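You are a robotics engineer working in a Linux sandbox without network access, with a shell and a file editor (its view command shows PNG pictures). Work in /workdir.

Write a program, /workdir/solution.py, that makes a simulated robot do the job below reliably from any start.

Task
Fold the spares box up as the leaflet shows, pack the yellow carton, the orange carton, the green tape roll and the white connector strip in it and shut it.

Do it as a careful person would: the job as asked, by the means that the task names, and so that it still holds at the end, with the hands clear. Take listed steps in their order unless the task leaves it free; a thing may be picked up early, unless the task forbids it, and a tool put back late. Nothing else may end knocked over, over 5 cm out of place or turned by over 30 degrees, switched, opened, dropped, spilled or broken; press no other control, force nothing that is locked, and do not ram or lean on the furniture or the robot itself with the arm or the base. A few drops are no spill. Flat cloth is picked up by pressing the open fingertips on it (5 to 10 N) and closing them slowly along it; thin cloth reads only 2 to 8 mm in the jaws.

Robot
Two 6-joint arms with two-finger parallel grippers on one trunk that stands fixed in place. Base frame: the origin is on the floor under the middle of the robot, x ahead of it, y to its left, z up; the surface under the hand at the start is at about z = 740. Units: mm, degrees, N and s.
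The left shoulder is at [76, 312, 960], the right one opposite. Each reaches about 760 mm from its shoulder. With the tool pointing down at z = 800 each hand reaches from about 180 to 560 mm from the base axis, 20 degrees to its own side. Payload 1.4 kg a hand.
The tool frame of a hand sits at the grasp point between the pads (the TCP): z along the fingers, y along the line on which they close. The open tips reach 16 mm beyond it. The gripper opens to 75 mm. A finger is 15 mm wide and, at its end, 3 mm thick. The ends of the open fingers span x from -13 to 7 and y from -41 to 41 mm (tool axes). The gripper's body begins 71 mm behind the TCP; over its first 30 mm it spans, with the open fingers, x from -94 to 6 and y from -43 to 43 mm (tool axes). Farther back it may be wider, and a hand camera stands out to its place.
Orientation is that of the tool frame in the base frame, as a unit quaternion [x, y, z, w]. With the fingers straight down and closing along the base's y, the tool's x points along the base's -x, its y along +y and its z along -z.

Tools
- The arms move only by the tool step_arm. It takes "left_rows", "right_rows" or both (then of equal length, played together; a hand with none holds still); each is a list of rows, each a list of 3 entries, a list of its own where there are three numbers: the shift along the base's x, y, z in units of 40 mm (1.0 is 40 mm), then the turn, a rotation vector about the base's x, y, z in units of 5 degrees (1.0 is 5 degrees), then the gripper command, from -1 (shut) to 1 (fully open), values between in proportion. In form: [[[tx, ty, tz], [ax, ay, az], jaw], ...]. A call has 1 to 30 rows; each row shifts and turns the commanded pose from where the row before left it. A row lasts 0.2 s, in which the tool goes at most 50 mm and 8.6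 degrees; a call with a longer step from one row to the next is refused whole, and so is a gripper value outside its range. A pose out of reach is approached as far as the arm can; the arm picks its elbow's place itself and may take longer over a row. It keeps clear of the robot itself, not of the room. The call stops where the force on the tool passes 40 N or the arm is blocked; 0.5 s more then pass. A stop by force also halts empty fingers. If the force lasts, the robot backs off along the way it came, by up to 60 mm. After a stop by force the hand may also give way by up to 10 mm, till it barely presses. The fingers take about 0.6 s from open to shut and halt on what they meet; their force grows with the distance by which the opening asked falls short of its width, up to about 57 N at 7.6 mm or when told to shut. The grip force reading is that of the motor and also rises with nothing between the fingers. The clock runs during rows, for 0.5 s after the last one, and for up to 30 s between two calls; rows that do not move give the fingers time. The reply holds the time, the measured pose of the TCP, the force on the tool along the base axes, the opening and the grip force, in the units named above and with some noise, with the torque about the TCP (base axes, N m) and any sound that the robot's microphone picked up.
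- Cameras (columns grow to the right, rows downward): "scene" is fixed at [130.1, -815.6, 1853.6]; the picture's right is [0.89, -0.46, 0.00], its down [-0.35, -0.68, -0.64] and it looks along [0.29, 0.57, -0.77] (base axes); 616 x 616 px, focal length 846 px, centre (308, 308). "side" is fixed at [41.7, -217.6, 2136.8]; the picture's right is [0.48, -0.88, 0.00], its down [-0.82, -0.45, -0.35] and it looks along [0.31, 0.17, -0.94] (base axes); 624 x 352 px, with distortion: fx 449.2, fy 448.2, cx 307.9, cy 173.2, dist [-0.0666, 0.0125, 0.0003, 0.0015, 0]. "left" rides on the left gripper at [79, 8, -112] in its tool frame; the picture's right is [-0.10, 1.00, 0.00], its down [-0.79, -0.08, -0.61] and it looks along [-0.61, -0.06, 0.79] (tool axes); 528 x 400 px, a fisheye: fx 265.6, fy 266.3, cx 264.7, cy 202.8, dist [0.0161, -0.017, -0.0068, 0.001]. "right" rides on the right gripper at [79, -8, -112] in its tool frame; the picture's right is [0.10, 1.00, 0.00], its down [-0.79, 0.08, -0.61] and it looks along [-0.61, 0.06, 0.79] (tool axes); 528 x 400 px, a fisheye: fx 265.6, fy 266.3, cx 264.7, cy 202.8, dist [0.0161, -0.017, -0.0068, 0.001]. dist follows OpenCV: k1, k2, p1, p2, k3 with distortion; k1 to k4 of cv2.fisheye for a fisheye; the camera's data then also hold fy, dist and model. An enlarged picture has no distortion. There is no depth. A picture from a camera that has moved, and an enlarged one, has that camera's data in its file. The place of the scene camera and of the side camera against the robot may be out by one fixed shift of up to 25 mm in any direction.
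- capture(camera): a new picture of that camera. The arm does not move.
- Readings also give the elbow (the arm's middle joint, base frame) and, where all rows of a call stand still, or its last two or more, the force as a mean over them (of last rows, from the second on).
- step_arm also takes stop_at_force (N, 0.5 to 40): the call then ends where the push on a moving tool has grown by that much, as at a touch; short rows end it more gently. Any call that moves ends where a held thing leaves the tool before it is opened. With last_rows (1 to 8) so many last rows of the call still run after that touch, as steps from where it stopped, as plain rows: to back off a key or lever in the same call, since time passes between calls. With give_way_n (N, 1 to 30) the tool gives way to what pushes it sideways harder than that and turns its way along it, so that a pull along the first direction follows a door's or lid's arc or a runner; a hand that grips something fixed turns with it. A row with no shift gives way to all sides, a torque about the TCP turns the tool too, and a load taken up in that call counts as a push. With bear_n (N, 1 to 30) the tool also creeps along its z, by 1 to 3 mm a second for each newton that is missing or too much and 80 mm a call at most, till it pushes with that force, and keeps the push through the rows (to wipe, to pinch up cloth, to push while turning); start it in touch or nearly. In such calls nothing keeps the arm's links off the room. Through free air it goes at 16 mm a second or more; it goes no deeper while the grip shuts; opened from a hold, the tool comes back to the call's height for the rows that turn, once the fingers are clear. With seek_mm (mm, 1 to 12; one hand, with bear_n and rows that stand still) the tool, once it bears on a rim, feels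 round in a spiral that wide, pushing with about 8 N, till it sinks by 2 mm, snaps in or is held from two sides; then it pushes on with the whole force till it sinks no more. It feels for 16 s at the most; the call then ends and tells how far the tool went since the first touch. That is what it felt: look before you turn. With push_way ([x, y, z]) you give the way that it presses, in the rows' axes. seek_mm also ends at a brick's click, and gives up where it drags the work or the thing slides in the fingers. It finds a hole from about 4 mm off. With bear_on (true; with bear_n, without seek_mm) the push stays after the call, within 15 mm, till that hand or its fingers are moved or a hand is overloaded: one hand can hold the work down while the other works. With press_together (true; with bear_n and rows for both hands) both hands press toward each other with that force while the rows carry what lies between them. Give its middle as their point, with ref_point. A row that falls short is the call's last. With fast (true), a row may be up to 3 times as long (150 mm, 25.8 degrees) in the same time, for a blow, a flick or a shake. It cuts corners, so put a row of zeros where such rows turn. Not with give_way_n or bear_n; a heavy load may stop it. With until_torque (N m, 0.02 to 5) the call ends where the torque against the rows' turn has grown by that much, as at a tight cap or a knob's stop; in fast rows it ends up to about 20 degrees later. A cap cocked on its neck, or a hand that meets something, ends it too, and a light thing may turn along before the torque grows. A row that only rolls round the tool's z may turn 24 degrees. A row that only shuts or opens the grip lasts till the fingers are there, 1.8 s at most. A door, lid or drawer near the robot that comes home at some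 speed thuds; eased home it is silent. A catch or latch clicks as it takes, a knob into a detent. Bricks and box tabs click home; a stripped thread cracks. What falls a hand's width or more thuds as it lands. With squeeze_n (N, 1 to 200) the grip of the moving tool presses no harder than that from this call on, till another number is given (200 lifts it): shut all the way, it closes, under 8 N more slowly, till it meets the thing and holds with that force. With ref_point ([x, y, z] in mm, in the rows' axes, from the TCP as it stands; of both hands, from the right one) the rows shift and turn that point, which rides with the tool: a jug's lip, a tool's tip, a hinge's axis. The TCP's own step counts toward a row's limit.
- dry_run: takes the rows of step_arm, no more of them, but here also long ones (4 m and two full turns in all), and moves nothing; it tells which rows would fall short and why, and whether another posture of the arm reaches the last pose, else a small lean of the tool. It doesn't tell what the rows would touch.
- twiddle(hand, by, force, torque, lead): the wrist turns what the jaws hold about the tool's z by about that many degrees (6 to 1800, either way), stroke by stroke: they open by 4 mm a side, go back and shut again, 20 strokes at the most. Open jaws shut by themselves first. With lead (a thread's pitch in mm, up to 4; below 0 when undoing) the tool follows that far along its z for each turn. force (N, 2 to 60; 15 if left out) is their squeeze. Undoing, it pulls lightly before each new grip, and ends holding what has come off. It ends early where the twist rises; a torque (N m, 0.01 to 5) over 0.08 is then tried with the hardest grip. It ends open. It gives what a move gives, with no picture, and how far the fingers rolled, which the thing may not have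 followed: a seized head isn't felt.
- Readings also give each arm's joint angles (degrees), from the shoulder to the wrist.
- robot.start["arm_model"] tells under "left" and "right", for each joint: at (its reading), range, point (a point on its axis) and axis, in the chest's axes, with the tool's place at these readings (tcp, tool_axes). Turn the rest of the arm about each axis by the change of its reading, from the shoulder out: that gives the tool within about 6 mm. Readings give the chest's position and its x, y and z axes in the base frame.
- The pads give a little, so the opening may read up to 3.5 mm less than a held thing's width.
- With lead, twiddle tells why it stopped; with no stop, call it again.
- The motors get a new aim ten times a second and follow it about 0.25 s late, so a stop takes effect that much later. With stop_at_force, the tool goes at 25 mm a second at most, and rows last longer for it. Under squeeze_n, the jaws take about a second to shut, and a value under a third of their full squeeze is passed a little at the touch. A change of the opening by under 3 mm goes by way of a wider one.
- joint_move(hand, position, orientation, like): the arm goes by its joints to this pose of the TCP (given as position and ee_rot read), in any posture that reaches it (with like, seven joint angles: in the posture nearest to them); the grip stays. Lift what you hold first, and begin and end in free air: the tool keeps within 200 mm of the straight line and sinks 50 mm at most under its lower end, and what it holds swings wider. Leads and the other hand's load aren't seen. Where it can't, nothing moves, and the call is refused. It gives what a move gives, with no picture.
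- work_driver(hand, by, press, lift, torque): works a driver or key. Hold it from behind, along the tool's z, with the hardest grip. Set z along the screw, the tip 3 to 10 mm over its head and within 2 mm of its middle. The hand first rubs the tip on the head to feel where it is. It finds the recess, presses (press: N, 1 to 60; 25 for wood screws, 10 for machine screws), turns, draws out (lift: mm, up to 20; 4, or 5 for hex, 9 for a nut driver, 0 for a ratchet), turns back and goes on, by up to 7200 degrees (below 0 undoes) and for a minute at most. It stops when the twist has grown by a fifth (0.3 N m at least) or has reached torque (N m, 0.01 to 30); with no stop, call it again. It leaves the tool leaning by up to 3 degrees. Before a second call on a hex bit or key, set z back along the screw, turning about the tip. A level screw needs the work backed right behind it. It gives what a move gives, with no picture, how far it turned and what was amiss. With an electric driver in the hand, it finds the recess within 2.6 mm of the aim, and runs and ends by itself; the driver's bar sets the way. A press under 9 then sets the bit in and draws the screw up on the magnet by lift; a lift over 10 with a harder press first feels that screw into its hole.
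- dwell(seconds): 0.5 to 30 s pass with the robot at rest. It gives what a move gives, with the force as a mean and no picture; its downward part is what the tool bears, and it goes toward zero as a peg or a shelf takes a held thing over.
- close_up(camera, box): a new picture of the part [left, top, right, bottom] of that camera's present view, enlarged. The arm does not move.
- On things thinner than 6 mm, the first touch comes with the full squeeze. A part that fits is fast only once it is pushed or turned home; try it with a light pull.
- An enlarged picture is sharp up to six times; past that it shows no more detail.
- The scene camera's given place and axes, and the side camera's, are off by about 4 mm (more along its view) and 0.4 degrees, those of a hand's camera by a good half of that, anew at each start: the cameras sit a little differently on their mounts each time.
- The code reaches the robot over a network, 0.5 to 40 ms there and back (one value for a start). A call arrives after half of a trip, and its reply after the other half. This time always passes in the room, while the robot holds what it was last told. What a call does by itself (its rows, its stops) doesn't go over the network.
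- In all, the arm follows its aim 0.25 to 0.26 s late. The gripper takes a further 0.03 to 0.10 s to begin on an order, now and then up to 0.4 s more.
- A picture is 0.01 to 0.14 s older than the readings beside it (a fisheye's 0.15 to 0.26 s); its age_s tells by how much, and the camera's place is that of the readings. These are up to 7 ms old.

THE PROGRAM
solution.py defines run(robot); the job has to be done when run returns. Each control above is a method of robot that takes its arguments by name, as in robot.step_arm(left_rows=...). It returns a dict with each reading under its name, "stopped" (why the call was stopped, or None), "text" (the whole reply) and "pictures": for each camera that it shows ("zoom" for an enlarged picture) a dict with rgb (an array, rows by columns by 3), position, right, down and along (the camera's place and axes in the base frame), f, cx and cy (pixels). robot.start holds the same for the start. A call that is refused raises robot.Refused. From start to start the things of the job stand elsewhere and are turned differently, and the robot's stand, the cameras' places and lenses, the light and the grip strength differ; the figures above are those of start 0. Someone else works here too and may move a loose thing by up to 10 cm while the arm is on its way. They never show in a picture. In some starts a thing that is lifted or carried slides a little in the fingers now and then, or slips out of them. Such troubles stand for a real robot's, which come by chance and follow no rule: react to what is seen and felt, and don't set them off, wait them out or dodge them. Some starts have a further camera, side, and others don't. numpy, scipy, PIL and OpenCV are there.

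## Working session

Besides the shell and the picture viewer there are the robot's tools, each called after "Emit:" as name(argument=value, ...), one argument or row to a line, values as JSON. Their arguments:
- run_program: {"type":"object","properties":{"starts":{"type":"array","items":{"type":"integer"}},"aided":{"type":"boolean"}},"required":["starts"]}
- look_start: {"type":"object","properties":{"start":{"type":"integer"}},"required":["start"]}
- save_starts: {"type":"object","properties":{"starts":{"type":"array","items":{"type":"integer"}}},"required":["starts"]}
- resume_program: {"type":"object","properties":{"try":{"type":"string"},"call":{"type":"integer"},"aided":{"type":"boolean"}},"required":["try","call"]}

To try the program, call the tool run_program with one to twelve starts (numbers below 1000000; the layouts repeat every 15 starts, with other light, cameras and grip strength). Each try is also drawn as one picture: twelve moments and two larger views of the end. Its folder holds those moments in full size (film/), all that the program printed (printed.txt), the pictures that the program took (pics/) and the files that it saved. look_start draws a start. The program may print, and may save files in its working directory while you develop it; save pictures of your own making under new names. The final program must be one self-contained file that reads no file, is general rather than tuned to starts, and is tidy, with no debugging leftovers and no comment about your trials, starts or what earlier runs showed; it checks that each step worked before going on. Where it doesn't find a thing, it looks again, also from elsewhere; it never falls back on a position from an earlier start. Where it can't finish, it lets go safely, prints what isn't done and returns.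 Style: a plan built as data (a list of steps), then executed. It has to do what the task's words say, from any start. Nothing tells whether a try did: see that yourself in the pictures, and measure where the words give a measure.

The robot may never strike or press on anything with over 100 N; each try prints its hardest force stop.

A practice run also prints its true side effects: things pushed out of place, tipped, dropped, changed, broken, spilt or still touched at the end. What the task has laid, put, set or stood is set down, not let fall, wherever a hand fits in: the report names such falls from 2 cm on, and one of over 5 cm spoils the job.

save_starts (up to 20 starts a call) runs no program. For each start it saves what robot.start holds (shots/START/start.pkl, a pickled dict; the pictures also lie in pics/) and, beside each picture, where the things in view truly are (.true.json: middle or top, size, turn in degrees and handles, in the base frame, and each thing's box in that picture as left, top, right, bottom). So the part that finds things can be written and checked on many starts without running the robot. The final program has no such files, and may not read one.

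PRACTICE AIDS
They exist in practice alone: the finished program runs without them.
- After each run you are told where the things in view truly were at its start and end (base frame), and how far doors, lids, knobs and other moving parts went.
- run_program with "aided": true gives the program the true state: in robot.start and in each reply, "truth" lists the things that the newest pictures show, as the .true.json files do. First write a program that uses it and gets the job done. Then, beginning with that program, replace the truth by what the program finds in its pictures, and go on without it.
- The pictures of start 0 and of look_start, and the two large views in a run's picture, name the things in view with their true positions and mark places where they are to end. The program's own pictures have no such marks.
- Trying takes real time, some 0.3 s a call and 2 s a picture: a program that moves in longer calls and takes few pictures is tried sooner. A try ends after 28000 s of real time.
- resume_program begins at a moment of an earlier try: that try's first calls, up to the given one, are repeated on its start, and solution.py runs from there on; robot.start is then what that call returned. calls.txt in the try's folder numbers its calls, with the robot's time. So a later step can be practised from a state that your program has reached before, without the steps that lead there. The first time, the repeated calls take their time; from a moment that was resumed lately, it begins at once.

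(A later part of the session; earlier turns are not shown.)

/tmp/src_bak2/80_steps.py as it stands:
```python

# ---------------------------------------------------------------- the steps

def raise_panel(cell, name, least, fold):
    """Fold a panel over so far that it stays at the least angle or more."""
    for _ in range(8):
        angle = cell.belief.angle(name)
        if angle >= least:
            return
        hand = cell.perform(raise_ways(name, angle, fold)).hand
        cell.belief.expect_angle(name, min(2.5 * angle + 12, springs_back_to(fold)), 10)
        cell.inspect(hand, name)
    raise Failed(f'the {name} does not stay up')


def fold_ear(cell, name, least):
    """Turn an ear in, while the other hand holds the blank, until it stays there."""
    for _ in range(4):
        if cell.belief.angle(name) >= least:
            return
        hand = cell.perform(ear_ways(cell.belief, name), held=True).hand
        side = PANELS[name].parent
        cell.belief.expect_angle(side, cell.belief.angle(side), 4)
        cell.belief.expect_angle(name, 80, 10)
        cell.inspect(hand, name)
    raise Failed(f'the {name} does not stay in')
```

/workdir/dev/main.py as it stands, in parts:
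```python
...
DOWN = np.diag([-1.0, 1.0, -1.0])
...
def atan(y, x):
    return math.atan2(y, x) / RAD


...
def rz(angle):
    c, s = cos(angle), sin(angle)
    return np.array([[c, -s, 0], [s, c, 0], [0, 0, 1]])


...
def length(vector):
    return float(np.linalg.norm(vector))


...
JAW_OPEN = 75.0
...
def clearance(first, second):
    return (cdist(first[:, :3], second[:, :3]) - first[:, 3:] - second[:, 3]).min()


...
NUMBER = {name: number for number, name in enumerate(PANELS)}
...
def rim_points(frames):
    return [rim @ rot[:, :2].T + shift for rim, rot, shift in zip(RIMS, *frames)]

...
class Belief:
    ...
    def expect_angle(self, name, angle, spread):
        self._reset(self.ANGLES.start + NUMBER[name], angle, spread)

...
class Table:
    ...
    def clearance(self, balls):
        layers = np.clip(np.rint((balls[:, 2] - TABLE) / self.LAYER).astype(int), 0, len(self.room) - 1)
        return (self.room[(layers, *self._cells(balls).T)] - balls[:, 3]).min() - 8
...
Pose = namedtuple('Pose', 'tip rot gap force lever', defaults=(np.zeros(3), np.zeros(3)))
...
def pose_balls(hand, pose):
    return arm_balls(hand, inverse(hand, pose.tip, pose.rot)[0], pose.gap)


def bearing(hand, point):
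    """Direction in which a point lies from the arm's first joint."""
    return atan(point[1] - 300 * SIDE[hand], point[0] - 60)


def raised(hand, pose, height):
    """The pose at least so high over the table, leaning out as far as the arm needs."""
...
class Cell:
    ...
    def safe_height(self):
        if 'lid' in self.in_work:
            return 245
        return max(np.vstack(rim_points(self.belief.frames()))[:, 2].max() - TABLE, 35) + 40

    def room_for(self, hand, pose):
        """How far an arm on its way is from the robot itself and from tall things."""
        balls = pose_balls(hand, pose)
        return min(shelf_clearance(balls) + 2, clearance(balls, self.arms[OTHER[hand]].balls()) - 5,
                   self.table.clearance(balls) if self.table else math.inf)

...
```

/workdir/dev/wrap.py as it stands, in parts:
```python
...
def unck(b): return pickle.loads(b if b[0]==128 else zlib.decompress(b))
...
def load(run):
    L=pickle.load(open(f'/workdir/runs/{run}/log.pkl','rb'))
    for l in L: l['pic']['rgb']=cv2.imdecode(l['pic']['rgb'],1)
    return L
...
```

View /workdir/runs/115_start11/film.png

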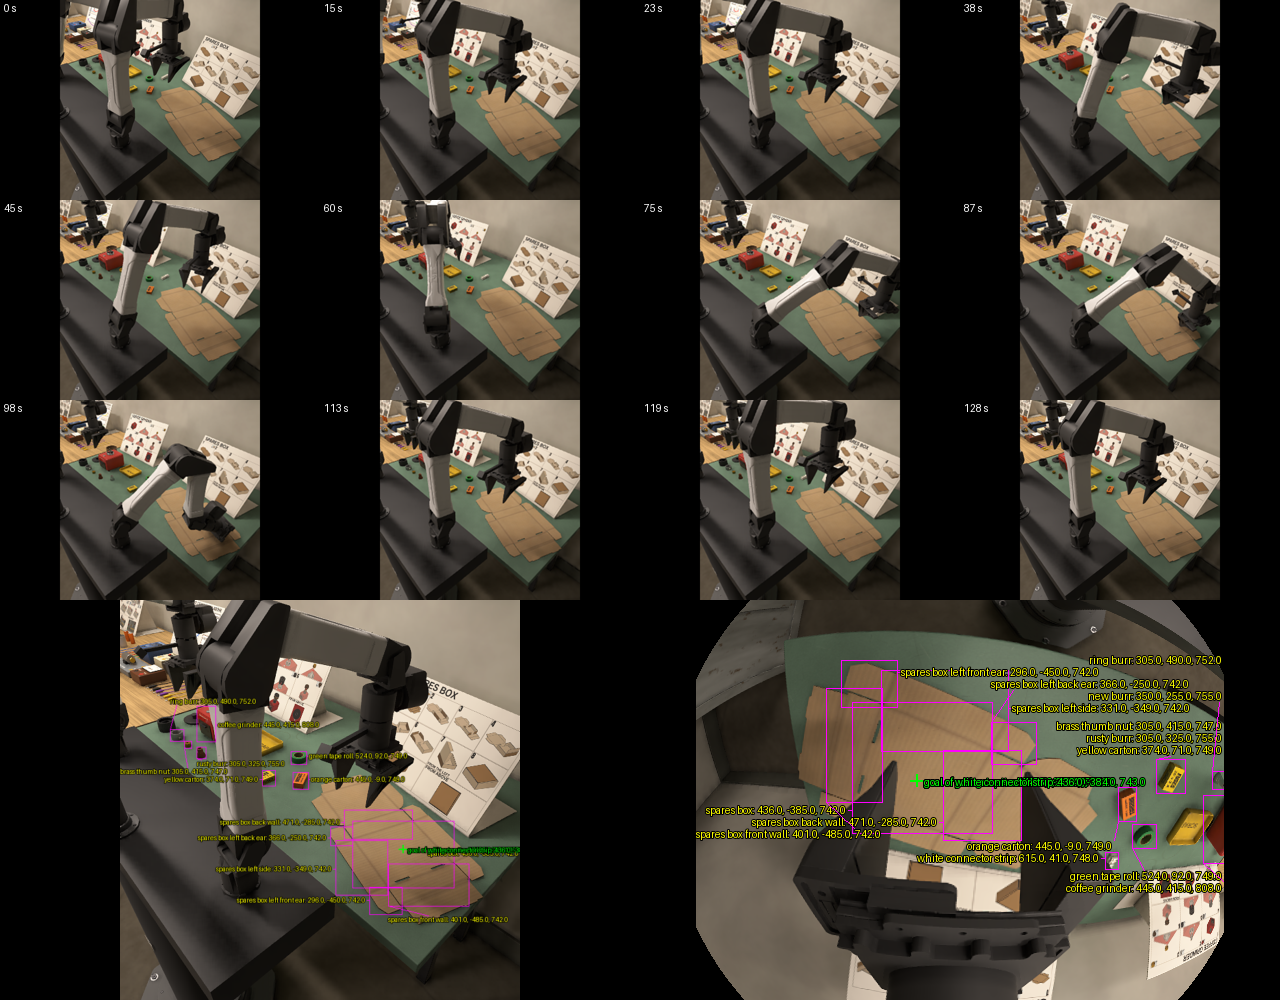

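```bash
cd /workdir; cat src/70_folds.py
```

```text
# ---------------------------------------------------------------- ways to fold

SIDES = ['left side', 'right side']
EARS = ['left front ear', 'right front ear', 'left back ear', 'right back ear']
WINGS = ['left lid wing', 'right lid wing']
FRONT = ['front wall', 'wall top', 'inner wall', *EARS[:2]]
LID = ['back wall', 'lid', 'lid flap', *WINGS]
SIZE = {'left side': 48, 'right side': 48, 'left lid wing': 40.5, 'right lid wing': 40.5,
        'lid flap': 39, 'inner wall': 45.3, 'front wall': 56}
PRESS = 19
CREEP = 12  # seconds for which a fold is held so that it sets


def springs_back_to(angle):
    return 0.62 * angle - 4


class Site:
    """Frame on the table under a crease: x outward across it, y along it, z up."""

    def __init__(self, name, facing, along=0, lean=0):
        panel = PANELS[name]
        self.axes = rz(atan(*panel.outward[::-1]))
        self.origin = np.array([*panel.crease, 0]) + self.axes[:, 1] * along
        self.facing, self.lean = facing, lean

    def pose(self, out, up, tilt, gap, shift=0, press=0, at=0):
        """The hand with its jaws across the crease and its top leaning outward by tilt.

        The point (out, up) lies on the line of the fingertips, shift outward of their middle;
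        the hand presses down on the point of that line that lies at outward of their middle.
        """
        rot = self.axes @ ry(tilt) @ rx(self.lean) @ rz(-90 * self.facing) @ DOWN
        tip = self.origin + self.axes @ [out, 0, up] - rot[:, 1] * self.facing * shift
        return Pose(tip, rot, gap, -press * UP, np.array([0, at * self.facing, 0.0]))

    def pinning(self, pin, roll, gap, press=PRESS, up=2):
        """The inner fingertip stands so far inside the crease and the hand rolls inward on it."""
        return self.pose(-pin, up, -roll, gap, -gap / 2, press, -gap / 2)

    def swung(self, pose, angle):
        """The pose folded up about the crease."""
        rot, pivot = turn(-self.axes[:, 1] * angle), self.origin + UP * CARD / 2
        return pose._replace(tip=pivot + rot @ (pose.tip - pivot), rot=rot @ pose.rot)


def lift_edge(site, size, angle, roll):
    """Pinch a low panel between its edge and its crease and roll it up.

    The outer fingertip stays on the table until the inner one has slid to the crease.
    """
    span = size * cos(angle)

    def beyond(out, up, tilt, gap=JAW_OPEN, press=0):
        return site.pose(span + out, up, tilt, gap, gap / 2, press)

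    clear = 5 + angle / 10
    gaps = np.arange(span + 3, JAW_OPEN - 2.5, 3.2)[::-1]
    slide = [beyond(np.interp(gap, (62 - angle / 2, JAW_OPEN), (-4, clear)), -1, atan(CARD, gap),
                    gap, 13) for gap in gaps]
    pinch = [beyond(-4, -1, tilt, span + 1, press) for tilt, press in ((3, 15), (2, 17), (0.5, PRESS))]
    pinch += [site.pinning(0, part, span - 2, PRESS * min(1, 1.4 - part / 80))
              for part in (2, 5, 8, *range(12, roll, 5), roll)]
    pinch = [pose._replace(gap=span - 12) for pose in pinch]
    opening = [site.pinning(0, min(roll, part), gap, 6) for part, gap in
               zip(np.linspace(roll, 36, 5), np.linspace(span - 2, size + 14, 5))]
    return [Leg([beyond(clear, 16 + size * sin(angle), 4), beyond(clear, 4, 4)], {}, SETTLE),
            Leg([beyond(clear, -1, 3.5), beyond(clear, -1, 2.5, press=13)] + slide,
                {'speed': 12, **FULL}),
            *(Leg(pinch[part], {'squeeze_n': 16}) for part in np.s_[:3, 3:5, 5:7, 7:9]),
            Leg(pinch[9:], {'squeeze_n': 16}, CREEP / 2),
            Leg(opening + [site.pinning(1, min(roll, 36), size + 14, 0, 8), site.pinning(22, min(roll, 36) * 0.8, size + 14, 0, 45)])]


def face_grip(site, size, angle, tilt):
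    """Legs that take a raised panel flat between the pads, and the poses of that grip."""
    depth = min((size * sin(angle) - 2 - 13 * sin(abs(site.lean))) / cos(tilt), size - 15)
    skew = depth * cos(angle + tilt) / sin(angle + tilt)
    clear = np.interp(angle, (15, 60), (5, 18))

    def at(fold, lean, gap, deeper=0, shift=0, press=0):
        return site.pose(size * cos(fold) - (depth + deeper) * sin(lean),
                         size * sin(fold) + CARD / 2 - (depth + deeper) * cos(lean),
                         lean, gap, shift, press)

    def gripping(fold, gap=0, press=0, drawn=False):
        return at(fold, 90 - fold, gap, -depth - 14 if drawn else 0, 0, press)

    wide = skew + clear + 18
    shut = [at(angle, tilt, gap, 1, max(skew / 2, gap / 2 - clear * gap / wide))
            for gap in [*np.linspace(wide, 0, 6), 0, 0]]
    return [Leg([at(angle, tilt, wide, deeper, wide / 2 - clear) for deeper in (-depth - 16, -depth - 6)],
                {}, SETTLE),
            Leg(shut + [gripping(90 - tilt)], {'speed': 40, **FULL})], gripping


def bend_over(site, size, angle, tilt, roll):
    """Grip a raised panel and bend it past upright."""
    legs, gripping = face_grip(site, size, angle, tilt)
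    rest = max(angle, springs_back_to(90 + roll)) + 8
    return legs + [
        Leg([gripping(fold, press=5) for fold in np.linspace(90 - tilt, 90 + roll, 10)[1:]],
            {'speed': 40}, CREEP),
        Leg([gripping(fold, press=2) for fold in np.linspace(90 + roll, rest, 6)]
            + [gripping(rest, gap) for gap in (5, 10, 20, 40)] + [gripping(rest, 40, drawn=True)])]


def press_over(site, size, angle, fold, slope):
    """Lay a steep panel over with a face of the shut fingers that flattens to the slope on the way.

    At first the face slides up along the panel's edge, so that friction helps to raise it.
    """
    upright, corner = (np.interp(abs(site.facing), (1, 1.5, 2), values) for values in ((82, 53, 45), (3, 8, 10)))
    rest = springs_back_to(fold) + 12

    def at(bend, beside=0, above=0):
        face = np.interp(bend, (105, 140), (60, slope))
        slant, reach = min(face, 180 - bend), np.interp(bend, (50, 100), (27, 15))
        return site.pose(size * cos(bend) + reach * cos(slant) + corner + beside,
                         size * sin(bend) - reach * sin(slant) + CARD + above, face - upright, 0)

    def pushing(bend):
        way = site.axes @ [-sin(min(bend, 147)), 0, cos(min(bend, 147))]
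        return at(bend)._replace(force=way * np.interp(bend, (min(angle, 85), 100, 130), (0, 3.5, 6)))

    return [Leg([at(angle, 8, above) for above in (45, 12)], {'speed': 70}, SETTLE),
            Leg([at(angle, 8)] + [pushing(bend) for bend in np.linspace(angle, fold, 12)],
                {'speed': 30, **FULL}, CREEP),
            Leg([at(*values) for values in np.linspace((fold, 0, 0), (rest, 0, 8), 5)] + [at(rest, 5, 40)],
                {'speed': 60})]


def raise_ways(belief, name, fold):
    """Ways to bring a side, wing, flap or wall further toward the given fold."""
    size, angle, ways = SIZE[name], belief.angle(name), []
    spread = 18 if 'wing' in name or 'wall' in name else 45
    carried = [other for other in PANELS if _hangs_on(other, name)]

    def offer(reached, cost, legs, held=False):
        if springs_back_to(reached) > angle + 4 or reached >= fold:
            ways.append(Way(3 * min(reached, fold) - cost - abs(along) / 10, legs, carried,
                            {name: springs_back_to(reached)}, held=held))

    for facing, along in itertools.product((1, -1), (0, spread, -spread)):
        for roll in (26, 32, 40, 48, 56) if angle < 45 else ():
            offer(angle + roll, 0, lift_edge(Site(name, facing, along), size, max(angle, 0), roll))
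        tilts = {min(limit, max(0, slope - angle)) for slope in (52, 65, 85) for limit in (8, 50)}
        rolls = {min(roll, fold - 90) for roll in (5, 25, 45, 62)}
        for lean in (0, 22, -22) if fold > 90 else ():
            site = Site(name, facing, along, lean)
            for tilt, roll in itertools.product(tilts, rolls):
                if angle < 50 and angle + tilt > 51 and size * sin(angle) > 8 + abs(lean) / 3:
                    offer(90 + roll, (abs(lean) - tilt) / 2, bend_over(site, size, angle, tilt, roll))
    for facing, along, lean, slope in itertools.product((2, 1.5, -1.5, 1, -1), (0, spread, -spread), (0, 22, -22),
                                                        (30, 42) if angle > 46 else ()):
        site = Site(name, facing, along, lean)
        offer(fold, abs(lean) + slope - 30, press_over(site, size, angle, fold, slope), True)
    return ways


def wing_ways(belief, name):
    """A wing should end upright, so it is pressed right down only if a gentler fold was too little."""
    return raise_ways(belief, name, 142 if belief.angle(name) < 71 else 156)


def ear_ways(belief, name):
    """Ways to take an ear between the pads and turn it about its crease."""
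    panel, ways = PANELS[name], []
    side, angle = panel.parent, belief.angle(name)
    upward = np.array([np.sign(panel.crease[0]), 0, 0])
    outward = np.array([*panel.outward, 0.0])

    def at(fold, lean, gap, height=24, skew=0):
        angles = belief.angles
        angles[[NUMBER[side], NUMBER[name]]] = lean, fold
        rots, shifts = panel_frames((0, 0, 0), angles)
        rot, shift = rots[NUMBER[name]], shifts[NUMBER[name]] - TABLE * UP
        point = (np.array([PANELS[side].crease[0], panel.crease[1], 0]) + upward * height
                 + outward * (35 + 8 * facing))
        axes = np.array([outward * facing, np.cross(outward * facing, upward), -upward]).T
        return Pose(rot @ point + shift, rot @ turn(crease_axis(panel) * skew) @ axes, gap)

    for facing, skew, lean, top in itertools.product((1, -1), (0, 25), (82, 92), (135, 148)[:1 + ('back' in name)]):
        first, rest = angle + skew, springs_back_to(top)
        shut = [at(angle + skew * part, lean, 40 * (1 - part), 24, skew * (1 - part))
                for part in (0.25, 0.5, 0.75, 1, 1, 1)]
        if rest > angle + 8:
            ways.append(Way(2 * (top - 135) - skew / 5 - lean / 2, [
                Leg([at(angle, lean, 40, height, skew) for height in (62, 24)], {'speed': 60}),
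                Leg(shut + [at(fold, 88, 0) for fold in np.linspace(first, (first + top) / 2, 6)], FULL),
                Leg([at(fold, 88, 0) for fold in np.linspace((first + top) / 2, top + 4, 6)], {}, CREEP),
                Leg([at(fold, 88, 0) for fold in np.linspace(top, rest + 12, 5)]
                    + [at(rest + 5, 86, gap) for gap in (8, 16, 30, 40)] + [at(rest + 5, lean, 40, 66)])],
                [name, side], {name: rest}, {side: belief.angle(side)}, True))
    return ways


def front_wall_ways(belief, name):
    """Ways to grip the inner wall and swing the front wall up by it."""
    start, angle, ways = belief.angle(name), belief.bend('inner wall'), []
    for facing, tilt, bend in itertools.product((1, -1), (50, 40, 30), (40, 25, 10)):
        wall = Site(name, facing)
        legs, gripping = face_grip(Site('inner wall', facing), SIZE['inner wall'], angle, tilt)
        legs = [leg._replace(poses=[wall.swung(pose, start) for pose in leg.poses]) for leg in legs]
        ways.append(Way(tilt + bend / 2, legs + [
            Leg([wall.swung(gripping(inner)._replace(force=-3 * wall.axes[:, 0] - UP), fold)
                 for fold, inner in np.linspace((start, 90 - tilt), (92, bend), 12)], {'most': 8}, CREEP),
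            Leg([wall.swung(gripping(inner), fold) for fold, inner in np.linspace((92, bend), (58, 32), 5)]
                + [wall.swung(gripping(32, *values), 58) for values in ((5,), (15,), (40,), (40, 0, True))])],
            FRONT, {name: 52, 'inner wall': 30}, held=True))
    return ways


def wall_top_ways(belief, name):
    """Ways to break the wall top's first crease while the pads hold its second one flat."""
    wall, ways = belief.angle('front wall'), []
    for facing, roll in itertools.product((1, -1), (55, 48, 40)):
        site = Site('front wall', facing, 18 * facing)

        def at(fold, roll, gap, shift=0, radius=46, above=0, press=0):
            return site.pose(radius * cos(fold) - above * sin(roll),
                             radius * sin(fold) + CARD / 2 + above * cos(roll), -roll, gap, shift, press)

        grip = [at(wall + (78 - wall) * part, -12, 50 * (1 - part), -14 * (1 - part))
                for part in (0, 0.2, 0.4, 0.6, 0.8, 1, 1, 1)]
        bend = [at(fold, part, 0, 0, 47.5, press=3)
                for fold, part in zip(np.linspace(78, 60, 10), np.linspace(-12, roll, 10))]
        back = [at(60, part, 0, 0, 48) for part in np.linspace(roll, 24, 4)]
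        ways.append(Way(roll, [
            Leg([at(wall, -5, 50, -14, above=72), at(wall, -5, 50, -14, above=62)], {}, SETTLE),
            Leg(grip, {'speed': 50, **FULL}),
            Leg(bend[:5], {'most': 14}),
            Leg(bend[5:], {'most': 14}, CREEP),
            Leg(back + [at(60, 24, gap, 0, 48, above) for gap, above in ((6, 0), (16, 3), (40, 12), (40, 66))])],
            FRONT, {name: 24}, {'front wall': wall, 'wall top': 37}, True))
    return ways


def inner_wall_ways(belief, name):
    """Ways to press the inner wall down over the ears, pinch it upright and push its tabs home.

    The pinch leans inward, which lifts the tabs as they slide over the base. For the last push
    the hand leans along the wall, so that the edge of its body bears on the wall top.
    """
    wall, start, ways = belief.angle(name), belief.bend('inner wall'), []
    for facing, lean in itertools.product((1, -1), (8, 18, 0)):
        site = Site(name, facing, 55 * facing)

        def at(out, up, gap=68, press=0, tilt=lean):
            return site.pose(out, up, tilt, gap, -gap / 2, press, -gap / 2)

        def on_face(fold, bend, above=0):
            out, up = (48.5 * f(fold) + 7 * f(fold + 0.7 * bend) + 36 * f(fold + bend)
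                       + (CARD / 2 + above) * f(fold + bend - 90) for f in (cos, sin))
            return at(out, up + CARD / 2)

        def astride(aside, up, press, gap=4):
            pose = Site(name, facing, 55 * facing, aside * facing).pose(-3.5, up, 0, gap, 0, press)
            return pose._replace(lever=PALM)

        push = [on_face(*angles) for angles in np.linspace((wall, start), (72, start + 8), 4)]
        over = [at(*values) for values in ((-23, 74, 68, 0), (-28, 68, 68, 1), (-31, 62, 68, 1), (-33, 56, 68, 2),
                                           (-34, 50, 68, 2), (-34, 44, 62, 3), (-33, 38, 54, 3), (-32, 32, 44, 3),
                                           (-29, 26, 34, 3))]
        ways.append(Way(-abs(lean - 8), [
            Leg([on_face(wall, start, above) for above in (40, 12)], {'speed': 60}, SETTLE),
            Leg(push + [pose for pose in over if pose.tip[2] < push[-1].tip[2]],
                {'speed': 40, 'most': 8, **FULL}, within=14),
            Leg([at(-27, 20, 33, 3, -4), at(-23, 14, 32, 3, -13)]),
            Leg([at(out, 13, gap, 5, -13) for out, gap in ((-18, 24), (-13, 16), (-8, 8), (-8, 4), (-8, 4))],
                {'squeeze_n': 40}),
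            Leg([astride(0, 12, 2)], {'squeeze_n': 9}),
            Leg([astride(15, 10, 0), astride(26, 13, 8), astride(26, 13, 17)]),
            Leg([astride(26, 13, 22), astride(26, 13, 22, 13)], {'jolts': 2}, 4),
            Leg([astride(20, 13, 0, 13), site.pose(-3.5, 25, 0, 40), site.pose(-3.5, 70, 0, 40)], FULL)],
            FRONT + SIDES + ['base'], {name: 89.5, 'inner wall': 92},
            {'wall top': 87, **dict.fromkeys(SIDES + EARS[:2], 89)}, True))
    return ways


def wall_grips():
    """Pairs of legs with which the helping hand takes hold of a finished wall and leaves it."""
    for facing, side in itertools.product((1, -1), (1, -1)):
        for site, out in ((Site('front wall', facing, 40 * side), -3.5),
                          (Site('right side' if side > 0 else 'left side', facing, -25 * side, 22 * side), 0)):
            def leg(*values):
                poses = [site.pose(out, 29, 0, gap, 0, press) for _, gap, press in values]
                return Leg([drawn_back(pose, drawn) for pose, (drawn, _, _) in zip(poses, values)],
                           {'speed': 60, **FULL}, 0, True)

            yield (leg((55, 34, 0), (0, 34, 0), (0, 18, 0), *[(0, 0, 0)] * 3, (0, 0, 6)),
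                   leg((0, 0, 0), (0, 18, 0), (0, 34, 0), (55, 34, 0)))


def back_wall_ways(belief, name):
    """Ways to swing the lid up by a wing, so that its creases are broken and it stays off the table."""
    start, ways = (belief.angle('back wall'), belief.angle(name)), []
    for side, facing, lean, lift in itertools.product((1, -1), (1, -1), (48, 36, 12), (72, 62, 55)):
        if facing != side and lean > 12:
            continue
        angle, wing = belief.angle(WINGS[side > 0]), Site(WINGS[side > 0], facing, -10 * side, -lean * side)

        def at(fold, bend, gap=0, drawn=0):
            pose = drawn_back(wing.pose(18 * cos(angle), 18 * sin(angle) + CARD / 2, 90 - angle, gap), drawn)
            return Site('back wall', 1).swung(Site('lid', 1).swung(pose, bend), fold)

        bent, rest = (lift - 26, 28), (springs_back_to(lift) - 12, 12)
        legs = [Leg([at(*start, 30, drawn) for drawn in (75, 55)], {}, SETTLE),
                Leg([at(*start, gap) for gap in (30, 20, 10, 0, 0, 0)], {'speed': 60, **FULL}),
                Leg([at(*angles) for angles in np.linspace(start, (lift, 0), 7)], {'most': 5}, CREEP),
                Leg([at(*angles) for angles in np.linspace((lift, 0), bent, 4)], {'most': 5}, CREEP / 2),
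                Leg([at(*angles) for angles in np.linspace(bent, rest, 4)]
                    + [at(*rest, gap) for gap in (6, 18, 30)] + [at(*rest, 30, 70)], {'speed': 70})]
        ways += [Way(lift - lean / 5, [grip, *legs, leave], LID + FRONT + SIDES, {'back wall': 18, name: 8})
                 for grip, leave in wall_grips()]
    return ways


def lid_ways(belief, name):
    """Ways to push the lid over from behind while the helping hand holds the box and tucks the flap.

    The push begins at the lid's crease and only ever slides away from it, so that the back wall
    is upright when the wings go in. The lower finger backs that wall up, also against the tuck.
    """
    wall, lid, ways = belief.angle('back wall'), belief.angle(name), []
    for facing, front_facing, tilt in itertools.product((1, -1), (1, -1), (54, 47, 40)):
        hinge, front = Site('back wall', facing), Site('front wall', front_facing)

        def at(fold, bend, reach, gap=0, above=0, press=0):
            above += (153 - reach) * math.tan(np.clip(98 - tilt - fold - bend, 0, 50) * RAD)
            out, up = (48.2 * f(fold) + reach * f(fold + bend) + (2 + above) * f(fold + bend - 90)
                       for f in (cos, sin))
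            return hinge.pose(out, max(up + CARD / 2, 6), tilt, gap, -gap / 2, press, -gap / 2)

        def run(first, last, count):
            return [at(*values) for values in np.linspace(first, last, count)]

        def astride(fold, bend, above=0, press=0):
            gap = np.interp(bend, (30, 52, 62, 80), (13 / cos(tilt), 26 / cos(tilt), 74, 42 / sin(tilt)))
            return at(fold, bend, (gap * cos(tilt) - 4) / sin(bend), gap, above, press)

        def on_top(out, up, lean=32, gap=0, press=0):
            return front.pose(out, up, lean, gap, 0, press)

        def tuck(rise, flap, beyond=0):
            return front.pose(153.3 * cos(rise) + 26 * cos(flap - rise) - 161.6 - beyond,
                              153.3 * sin(rise) - 26 * sin(flap - rise) + 49.6, 44 - rise, 40, 20, 0, 20)

        leaning, bend = np.multiply((0.56, 0.44), 123 - tilt), np.clip(lid + 4, 30, 56)
        lifting = run((wall, lid, 125), (*leaning, 115), 5) if wall + lid < 108 - tilt else []
        under = at(wall, lid, 125, above=10) if lifting else at(*leaning, 18, above=8)
        raising = [Leg(lifting + [at(*leaning, 18)], {'speed': 70}),
                   Leg(run((*leaning, 18), (92, 28, 18), 6), {'speed': 30, 'most': 5}, CREEP)]
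        if wall > 38:
            under, raising = astride(wall, bend, 12), []
        ways.append(Way(tilt / 2, [
            Leg([on_top(-3.5, 100), on_top(-3.5, 60)], {}, SETTLE, True),
            Leg([on_top(-3.5, 53), on_top(-3.5, 52, press=12)], {'speed': 15}, 0, True),
            Leg([under._replace(tip=under.tip + step) for step in ((0, 50, 80), (0, 50, 0), 0)]),
            *raising,
            Leg([astride(max(wall, 48), bend, 6)], {'speed': 60}),
            Leg([astride(fold, bend) for fold in (60, 72, 84, 92, 92)], {'speed': 30, 'most': 5}),
            Leg([astride(91, angle) for angle in np.linspace(bend, 62, 7)], {'speed': 25, 'most': 6}, within=16),
            Leg([astride(90, 62, press=1.5)]),
            Leg([on_top(-3.5, 52), on_top(-3.5, 62), on_top(50, 75), on_top(60, 130, 20, 40),
                 on_top(20, 165, 5, 40)], {}, 0, True, {'back wall': 89, 'lid': 60}),
            Leg([tuck(40, 50), tuck(33, 50)], {'speed': 50}, SETTLE, True),
            Leg([tuck(28, 62), tuck(27, 80)], {'speed': 30}, 0, True),
            Leg([astride(94, 62)]),
            Leg([tuck(*values) for values in ((27, 96, 3), (26, 112, 7), (24, 122, 10), (20, 122, 10),
                                              (15, 122, 10), (10, 116, 8))], {'speed': 30, 'most': 5}, 0, True),
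            Leg([astride(90, 81), astride(90, 82, press=4)], {'speed': 40}),
            Leg([tuck(12, 60), on_top(-5, 90, 25, 40), on_top(-18, 90, -3, 22)], {'speed': 50}, 0, True),
            Leg([on_top(-18, 52, -3, 22), on_top(-18, 51, -3, 22, 7)], {'speed': 25}, 2 * CREEP, True),
            Leg([astride(90, 88), drawn_back(astride(90, 88), 70)], {'speed': 40}),
            Leg([on_top(-18, 52, -3, 22), on_top(-18, 110, -3, 22)], {'speed': 40}, 0, True)],
            LID + FRONT, {'back wall': 88, name: 93}, {'lid flap': 85, **dict.fromkeys(WINGS + EARS[2:], 90)}))
    return ways


def slide_ways(belief, goal):
    """Ways to slide the box to a place by a standing side."""
    start, ways = belief.place, []
    step = np.r_[(rz(-start[2]) @ (goal - start))[:2], goal[2] - start[2]]

    def along_the_way(pose, part=1.0):
        pose = placed(pose, step * part)
        return pose._replace(tip=pose.tip - TABLE * UP)

    for name, facing, along in itertools.product(('left side', 'right side'), (1, -1), (0, 35, -35)):
        angle, site = belief.angle(name), Site(name, facing, along)
        for lean in (max(angle, 75), 90) if angle > 55 else ():
            def at(radius, gap):
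                return site.pose(radius * cos(lean), radius * sin(lean) + 1.4, 90 - lean, gap)
            ways.append(Way(20 - abs(along) / 10 - abs(lean - angle) / 3, [
                Leg([at(64, 44), at(24, 44)], {'speed': 60}),
                Leg([at(24, gap) for gap in (30, 20, 10, 0, 0, 0)]
                    + [along_the_way(at(25, 0), part) for part in np.linspace(0, 1, 8)],
                    {'speed': 70, 'spin': 20, **FULL}),
                Leg([along_the_way(at(*values)) for values in ((25, 10), (25, 44), (64, 44))])],
                [name], moves={name: angle}))
    return ways
```

```bash
cd /workdir/dev; export OMP_NUM_THREADS=1 OPENBLAS_NUM_THREADS=1; cat ../src/80_steps.py; python3 - <<'EOF'
from wrap import *
for run in ('115_start11','115_start9'):
  c,_=unck(pickle.load(open(f'/workdir/runs/{run}/ck.pkl','rb'))[26])
  name='right side'; hand='right'; c.belief.expect_angle(name,30,10); c.in_work=(name,)
  frames, rot = c.belief.frames(), c.arms[hand].goal.rot
  point, normal = rim_points(frames)[NUMBER[name]].mean(0), frames[0][NUMBER[name]][:, 2]
  inward = normal * (1, 1, 0) / max(length(normal[:2]), 0.1)
  offset = np.interp(atan(length(normal[:2]), normal[2]), (35, 75, 99, 100, 125), (-70, 70, 90, -70, 0))
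  print(point,inward,offset,c.safe_height())
  for back, (roll, above) in itertools.product((0, 10, 70), zip((0,45,-45,90,-90), (10, 30, 30, 50, 50, 70))):
    rot = rz(bearing(hand, point) + roll) @ DOWN
    shift = back * rot[:, 0] if back else inward * (offset - 79 * inward @ rot[:, 0])
    try:
        pose = raised(hand, Pose(point + shift, rot, JAW_OPEN), c.safe_height() + above + back / 2)
        b=pose_balls(hand,pose)
        print(back,roll,pose.tip,round((pose.tip - point) @ rot[:, 0]),round(c.room_for(hand,pose)),round(c.table.clearance(b)))
    except Failed as e: print(back,roll,e)
  # leaflet profile
  for y in (-500,-420,-340,-260):
    iy=(y+750)//5
    print(y,[150+5*int(np.argmax(c.table.room[k,:,iy]==0)) for k in range(0,31,3)])
EOF
```

```text
# ---------------------------------------------------------------- the steps

def fold(cell, names, least, ways_for):
    """Work on the panels until each is seen to stay at its least angle or more."""
    for done in itertools.count():
        due = [name for name, angle in zip(names, np.resize(least, len(names))) if cell.belief.bend(name) < angle]
        if not due:
            return
        if done == 5 * len(names):
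            raise Failed(f'the {due[0]} does not stay folded')
        cell.perform([way for name in due for way in ways_for(cell.belief, name)])


def pack(cell):
    """Set the spares down in the box, first bringing nearer those that no hand can take there."""
    hand, place = 'left', cell.belief.place
    cell.park()
    for _ in range(5 * len(SPARES)):
        if len(cell.spares(place)) < len(SPARES):
            find_again(cell, hand, place)
        if not cell.loose:
            return
        carry = best_carry(cell, True) or best_carry(cell, False)
        if not carry:
            if cell.slide_box(lambda box: any(any(open_grips(cell, name, box, 8)) for name in cell.loose)):
                continue
            raise Failed(f'no hand can take the {next(iter(cell.loose))}')
        grip, goal, into_box = carry
        hand, place = grip.hand, cell.loose[grip.name]
        cell.letdowns[grip] += 1
        if pick_up(cell, grip):
            try:
                set_down(cell, grip, goal, into_box)
            except Failed:
                cell.forget_spare(grip.name)
                if holds(cell.arms[hand], grip):
                    set_down(cell, grip, place, False)
                    raise
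            place = cell.belief.place if into_box else goal
    raise Failed('the spares do not stay in the hand')


def recover(cell):
    """Let go of everything and take both hands away."""
    for hand in sorted(SIDE, key=lambda hand: hand == cell.holder):
        with contextlib.suppress(Failed):
            cell.arms[hand].withdraw()
    cell.holder = None


Step = namedtuple('Step', 'task action arguments', defaults=((),))
PLAN = [
    Step('find the blank and the spares', Cell.survey),
    Step('fold both sides up', fold, (SIDES, 79, functools.partial(raise_ways, fold=150))),
    Step('turn the four ears in', fold, (EARS, (68, 68, 82, 82), ear_ways)),
    Step('lift the edge of the inner wall', fold, (['inner wall'], 17, functools.partial(raise_ways, fold=48))),
    Step('raise the front wall', fold, (['front wall'], 35, front_wall_ways)),
    Step('bend the wall top over', fold, (['inner wall'], 46, wall_top_ways)),
    Step('roll the inner wall in until its tabs hold', fold, (['front wall'], 84, inner_wall_ways)),
    Step('fold the lid wings up', fold, (WINGS, 84, wing_ways)),
    Step('fold the lid flap up', fold, (['lid flap'], 52, functools.partial(raise_ways, fold=105))),
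    Step('pack the four spares', pack),
    Step('raise the back wall and the lid', fold, (['lid'], 18, back_wall_ways)),
    Step('shut the lid with its wings and its flap inside', fold, (['lid'], 174, lid_ways)),
    Step('take the hands away', Cell.park),
]


def attempt(cell, step, tries=3):
    """Do a step, starting anew after a mishap. Gives what went wrong if it stays undone."""
    for again in range(tries):
        try:
            if again and cell.table:
                cell.reassess()
            return step.action(cell, *step.arguments)
        except (Failed, cell.robot.Refused) as mishap:
            reason = str(mishap)
            recover(cell)
    return reason


def run(robot):
    cell = Cell(robot)
    for number, step in enumerate(PLAN):
        reason = attempt(cell, step)
        if reason:
            print(f'Stopped because {reason}. Not done:', '; '.join(left.task for left in PLAN[number:]))
            return
    print('The box is folded, packed and shut.')
[ 535.9 -424.2  753.1] [-0.9  0.4  0. ] -70.0 75
0 0 [ 675.1 -476.3  825. ] -148 -54 -54
0 45 [ 648.2 -466.2  845. ] -76 -54 -54
0 -45 [ 658.9 -470.2  845. ] -102 -32 -32
0 90 [ 593.9 -445.9  865. ] 6 -54 -54
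0 -90 [ 609.1 -451.6  865. ] -8 -23 -23
10 0 [ 526.3 -421.7  830. ] 10 -54 -54
10 45 [ 527.3 -429.3  850. ] 10 -54 -54
10 -45 [ 530.9 -415.6  850. ] 10 -49 -49
10 90 [ 533.4 -433.9  870. ] 10 -54 -54
10 -90 [ 538.5 -414.6  870. ] 10 -33 -33
70 0 [ 468.2 -406.5  860. ] 70 -25 -25
70 45 [ 475.5 -459.6  880. ] 70 -29 -29
70 -45 [ 500.5 -363.8  880. ] 70 -34 -34
70 90 [ 518.3 -492.   900. ] 70 -34 -34
70 -90 [ 553.6 -356.5  900. ] 70 -44 -44
-500 [645, 655, 660, 670, 680, 680, 680, 680, 680, 680, 680]
-420 [605, 605, 605, 605, 605, 605, 605, 605, 605, 605, 605]
-340 [620, 620, 620, 620, 620, 620, 620, 620, 620, 620, 620]
-260 [635, 635, 635, 635, 635, 635, 635, 635, 635, 635, 635]
[ 528.  -309.5  753.2] [-0.9  0.4  0. ] -70.0 75
0 0 [ 662.7 -361.4  825. ] -136 -29 -29
0 45 [ 624.6 -346.8  845. ] -44 -54 -54
0 -45 [ 660.1 -360.5  845. ] -128 -14 -14
0 90 [ 568.2 -325.1  865. ] 15 -54 -54
0 -90 [ 618.5 -344.4  865. ] -33 1 1
10 0 [ 518.  -309.3  830. ] 10 -54 -54
10 45 [ 520.8 -316.5  850. ] 10 -54 -54
10 -45 [ 521.1 -302.3  850. ] 10 -33 -33
10 90 [ 527.8 -319.5  870. ] 10 -39 -39
10 -90 [ 528.2 -299.6  870. ] 10 -8 -8
70 0 [ 458.1 -308.1  860. ] 70 -7 -7
70 45 [ 477.5 -358.   880. ] 70 -7 -7
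70 -45 [ 479.6 -259.1  880. ] 70 -19 -19
70 90 [ 526.6 -379.5  900. ] 70 -14 -14
70 -90 [ 529.5 -239.6  900. ] 70 -39 -39
-500 [150, 150, 150, 150, 150, 150, 150, 150, 150, 150, 150]
-420 [150, 150, 150, 150, 150, 150, 150, 150, 150, 150, 150]
-340 [695, 695, 695, 150, 150, 150, 150, 150, 150, 150, 150]
-260 [615, 615, 615, 615, 615, 615, 615, 615, 615, 615, 615]
```

```bash
cd /workdir/dev; for s in 9 11; do sed -n 10,30p ../runs/115_start$s/trace.txt | cut -c1-420; echo; done; grep -n -B1 -A3 "FAILED" ../runs/115_start1/trace.txt | cut -c1-420;  grep -n -B8 -A3 "FAILED" ../runs/115_start8/trace.txt | cut -c1-330
```

```text
26 survey 428,-271,-21 /418,-276,-22 t0 l=0/? [108.5 137.9]
{'y': '526,168,39', 'o': '358,225,116', 'g': '310,-19,88', 'w': '410,73,27'}
CK 26 step 0
[r rs m163]    !! 37 row 3 (right): force 40 N  
      lag r 1,4,5,5,5,-1 mm -80,3,-53 q -11,37,114,12,95,98 g44/36
44   r g51/1N(1,-1,1) rs0 | g48/15N(-4,-2,2) rs3 | g48/14N(-8,-2,0) rs9 | g48/13N(-9,-2,-1) rs16 | g35/0N(-18,-3,-11) rs4 | g35/0N(-13,-2,-14) rs4 | g63/0N(0,0,1) rs4

FAILED at 44 the right side is not to be seen
53 seen 426,-270,-21 /413,-273,-22 t0 rs=4/4 [181.5 184.7]
[r rs m174] 70   r g51/0N(1,-4,1) rs6 | g46/14N(-3,-4,2) rs9 | g46/14N(-6,-4,-1) rs14 | g46/13N(-8,-4,-2) rs21 | g45/13N(-11,-5,-5) rs31 | g44/13N(-9,-3,-10) rs67 | g62/0N(6,1,5) rs35

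FAILED at 70 the right side is not to be seen
76 seen 430,-265,-21 /415,-272,-23 t0 rs=34/35 [136. 146.]
[r rs m264] 93   r g42/0N(3,-4,1) rs39 | g30/4N(-8,-4,2) rs58 | g29/2N(-11,-4,-2) rs63 | g29/1N(-12,-4,-3) rs70 | g29/0N(-15,-4,-6) rs79 | g28/0N(-12,-3,-13) rs111 | g62/0N(7,1,4) rs64

FAILED at 93 the right side is not to be seen
UNDONE 1 the right side is not to be seen

26 survey 435,-387,-20 /438,-382,-20 t0 l=0/? [64.  73.2]
{'y': '376,68,175', 'o': '448,-16,32', 'g': '524,84,182', 'w': '615,34,2'}
CK 26 step 0
[r rs m163] 43   r g51/2N(2,-1,2) rs0 | g47/15N(-2,-1,3) rs3 | g47/14N(-6,-1,1) rs8 | g47/13N(-6,-1,0) rs15 | g36/0N(-9,-1,-3) rs4 | g35/0N(-10,-2,-10) rs5 | g63/0N(2,0,2) rs5

FAILED at 43 the right side is not to be seen

FAILED at 47 the right side is not to be seen

FAILED at 51 the right side is not to be seen
UNDONE 1 the right side is not to be seen

17-
18:FAILED at 63 the right side is not to be seen
19-69 seen 460,-325,18 /459,-329,17 t0 rs=59/60 [247. 256.]
20-[r rs m446 held] 83   r g0/37N(-7,-2,-2) rs144 | g0/37N(-1,1,0) rs86
21-85 seen 450,-328,15 /447,-334,15 t0 rs=86/86 [198. 286.]
--
111-[r pick orang t90 l34 s0] 683 False gap 74.9 0,0,0 / 428,148,-177 z749 t0 
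112:FAILED at 683 the spares do not stay in the hand
113-689 seen 378,-331,-3 /376,-334,-4 t0 lf=59/? [210.6 259.6]
114-   NOFIT 696 [0. 0.]
115-[r pick orang t180 l34 s0] 709 True gap 28.9 440,157,4 / 398,144,-176 z770 t2 -> box 36,34,180 717 418,-297,176 / 392,-302,176 z752 t0
21-   !! 65 row 2 (right): the arm was blocked 
22-      lag r 0,3,2,12,2,-2 mm -66,4,-69 q -7,45,132,-50,97,93 g32/32
23-   !! 68 row 2 (right): the arm was blocked 
24-      lag r 0,3,2,12,0,-4 mm -68,6,-69 q -7,45,132,-50,96,92 g32/32
25-   !! 71 row 2 (right): the arm was blocked 
26-      lag r 0,3,2,12,-1,-2 mm -66,12,-68 q -7,45,132,-49,97,92 g32/32
27-71   r g46/0N(-1,-1,-1) rs34 | g34/2N(-9,-2,0) rs51 | g33/5N(-13,-2,-3) rs57 | g32/1N(-14,-2,-4) rs64 | g32/0N(-17,-2,-7) rs74
28-
29:FAILED at 71 the right hand met too much force
30-78 seen 458,-307,-16 /447,-312,-16 t0 rs=56/57 [262.  295.2]
31-[r rs m450 held] 92   r g0/44N(-9,-5,0) rs143 | g0/44N(0,1,0) rs84
32-94 seen 450,-309,-18 /435,-312,-18 t0 rs=85/84 [161. 272.]
--
91-   !! 476 row 2 (right): the arm was blocked (hand on something outside) 
92-      lag r 0,6,4,14,1,-4 mm -96,-40,-99 q 22,47,130,-49,104,98 g25/25
93-   !! 478 row 3 (right): the arm was blocked (hand on something outside) 
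94-      lag r 0,1,3,9,1,-3 mm -48,-27,-53 q 22,47,131,-49,104,98 g25/25
95-   !! 481 row 3 (right): the arm was blocked (hand on something outside) 
96-      lag r 0,3,2,14,1,-4 mm -66,-27,-72 q 22,47,130,-49,104,98 g25/25
97-481   r g40/0N(-1,-4,-2) rlw28 | g29/7N(-6,-4,0) rlw44 | g28/2N(-9,-4,-4) rlw49 | g26/7N(-12,-5,-6) rlw60 | g25/4N(-15,-5,-8) rlw71
98-
99:FAILED at 481 the right hand met too much force
100-488 seen 448,-314,5 /441,-319,6 t0 rlw=58/61 [75.  80.2]
101-[r rlw m402 held] 502   r g0/44N(-11,-11,-16) rlw160 | g0/44N(2,-1,-3) rlw96
102-504 seen 432,-326,2 /418,-331,1 t0 rlw=95/96 [129.5 156.7]
```

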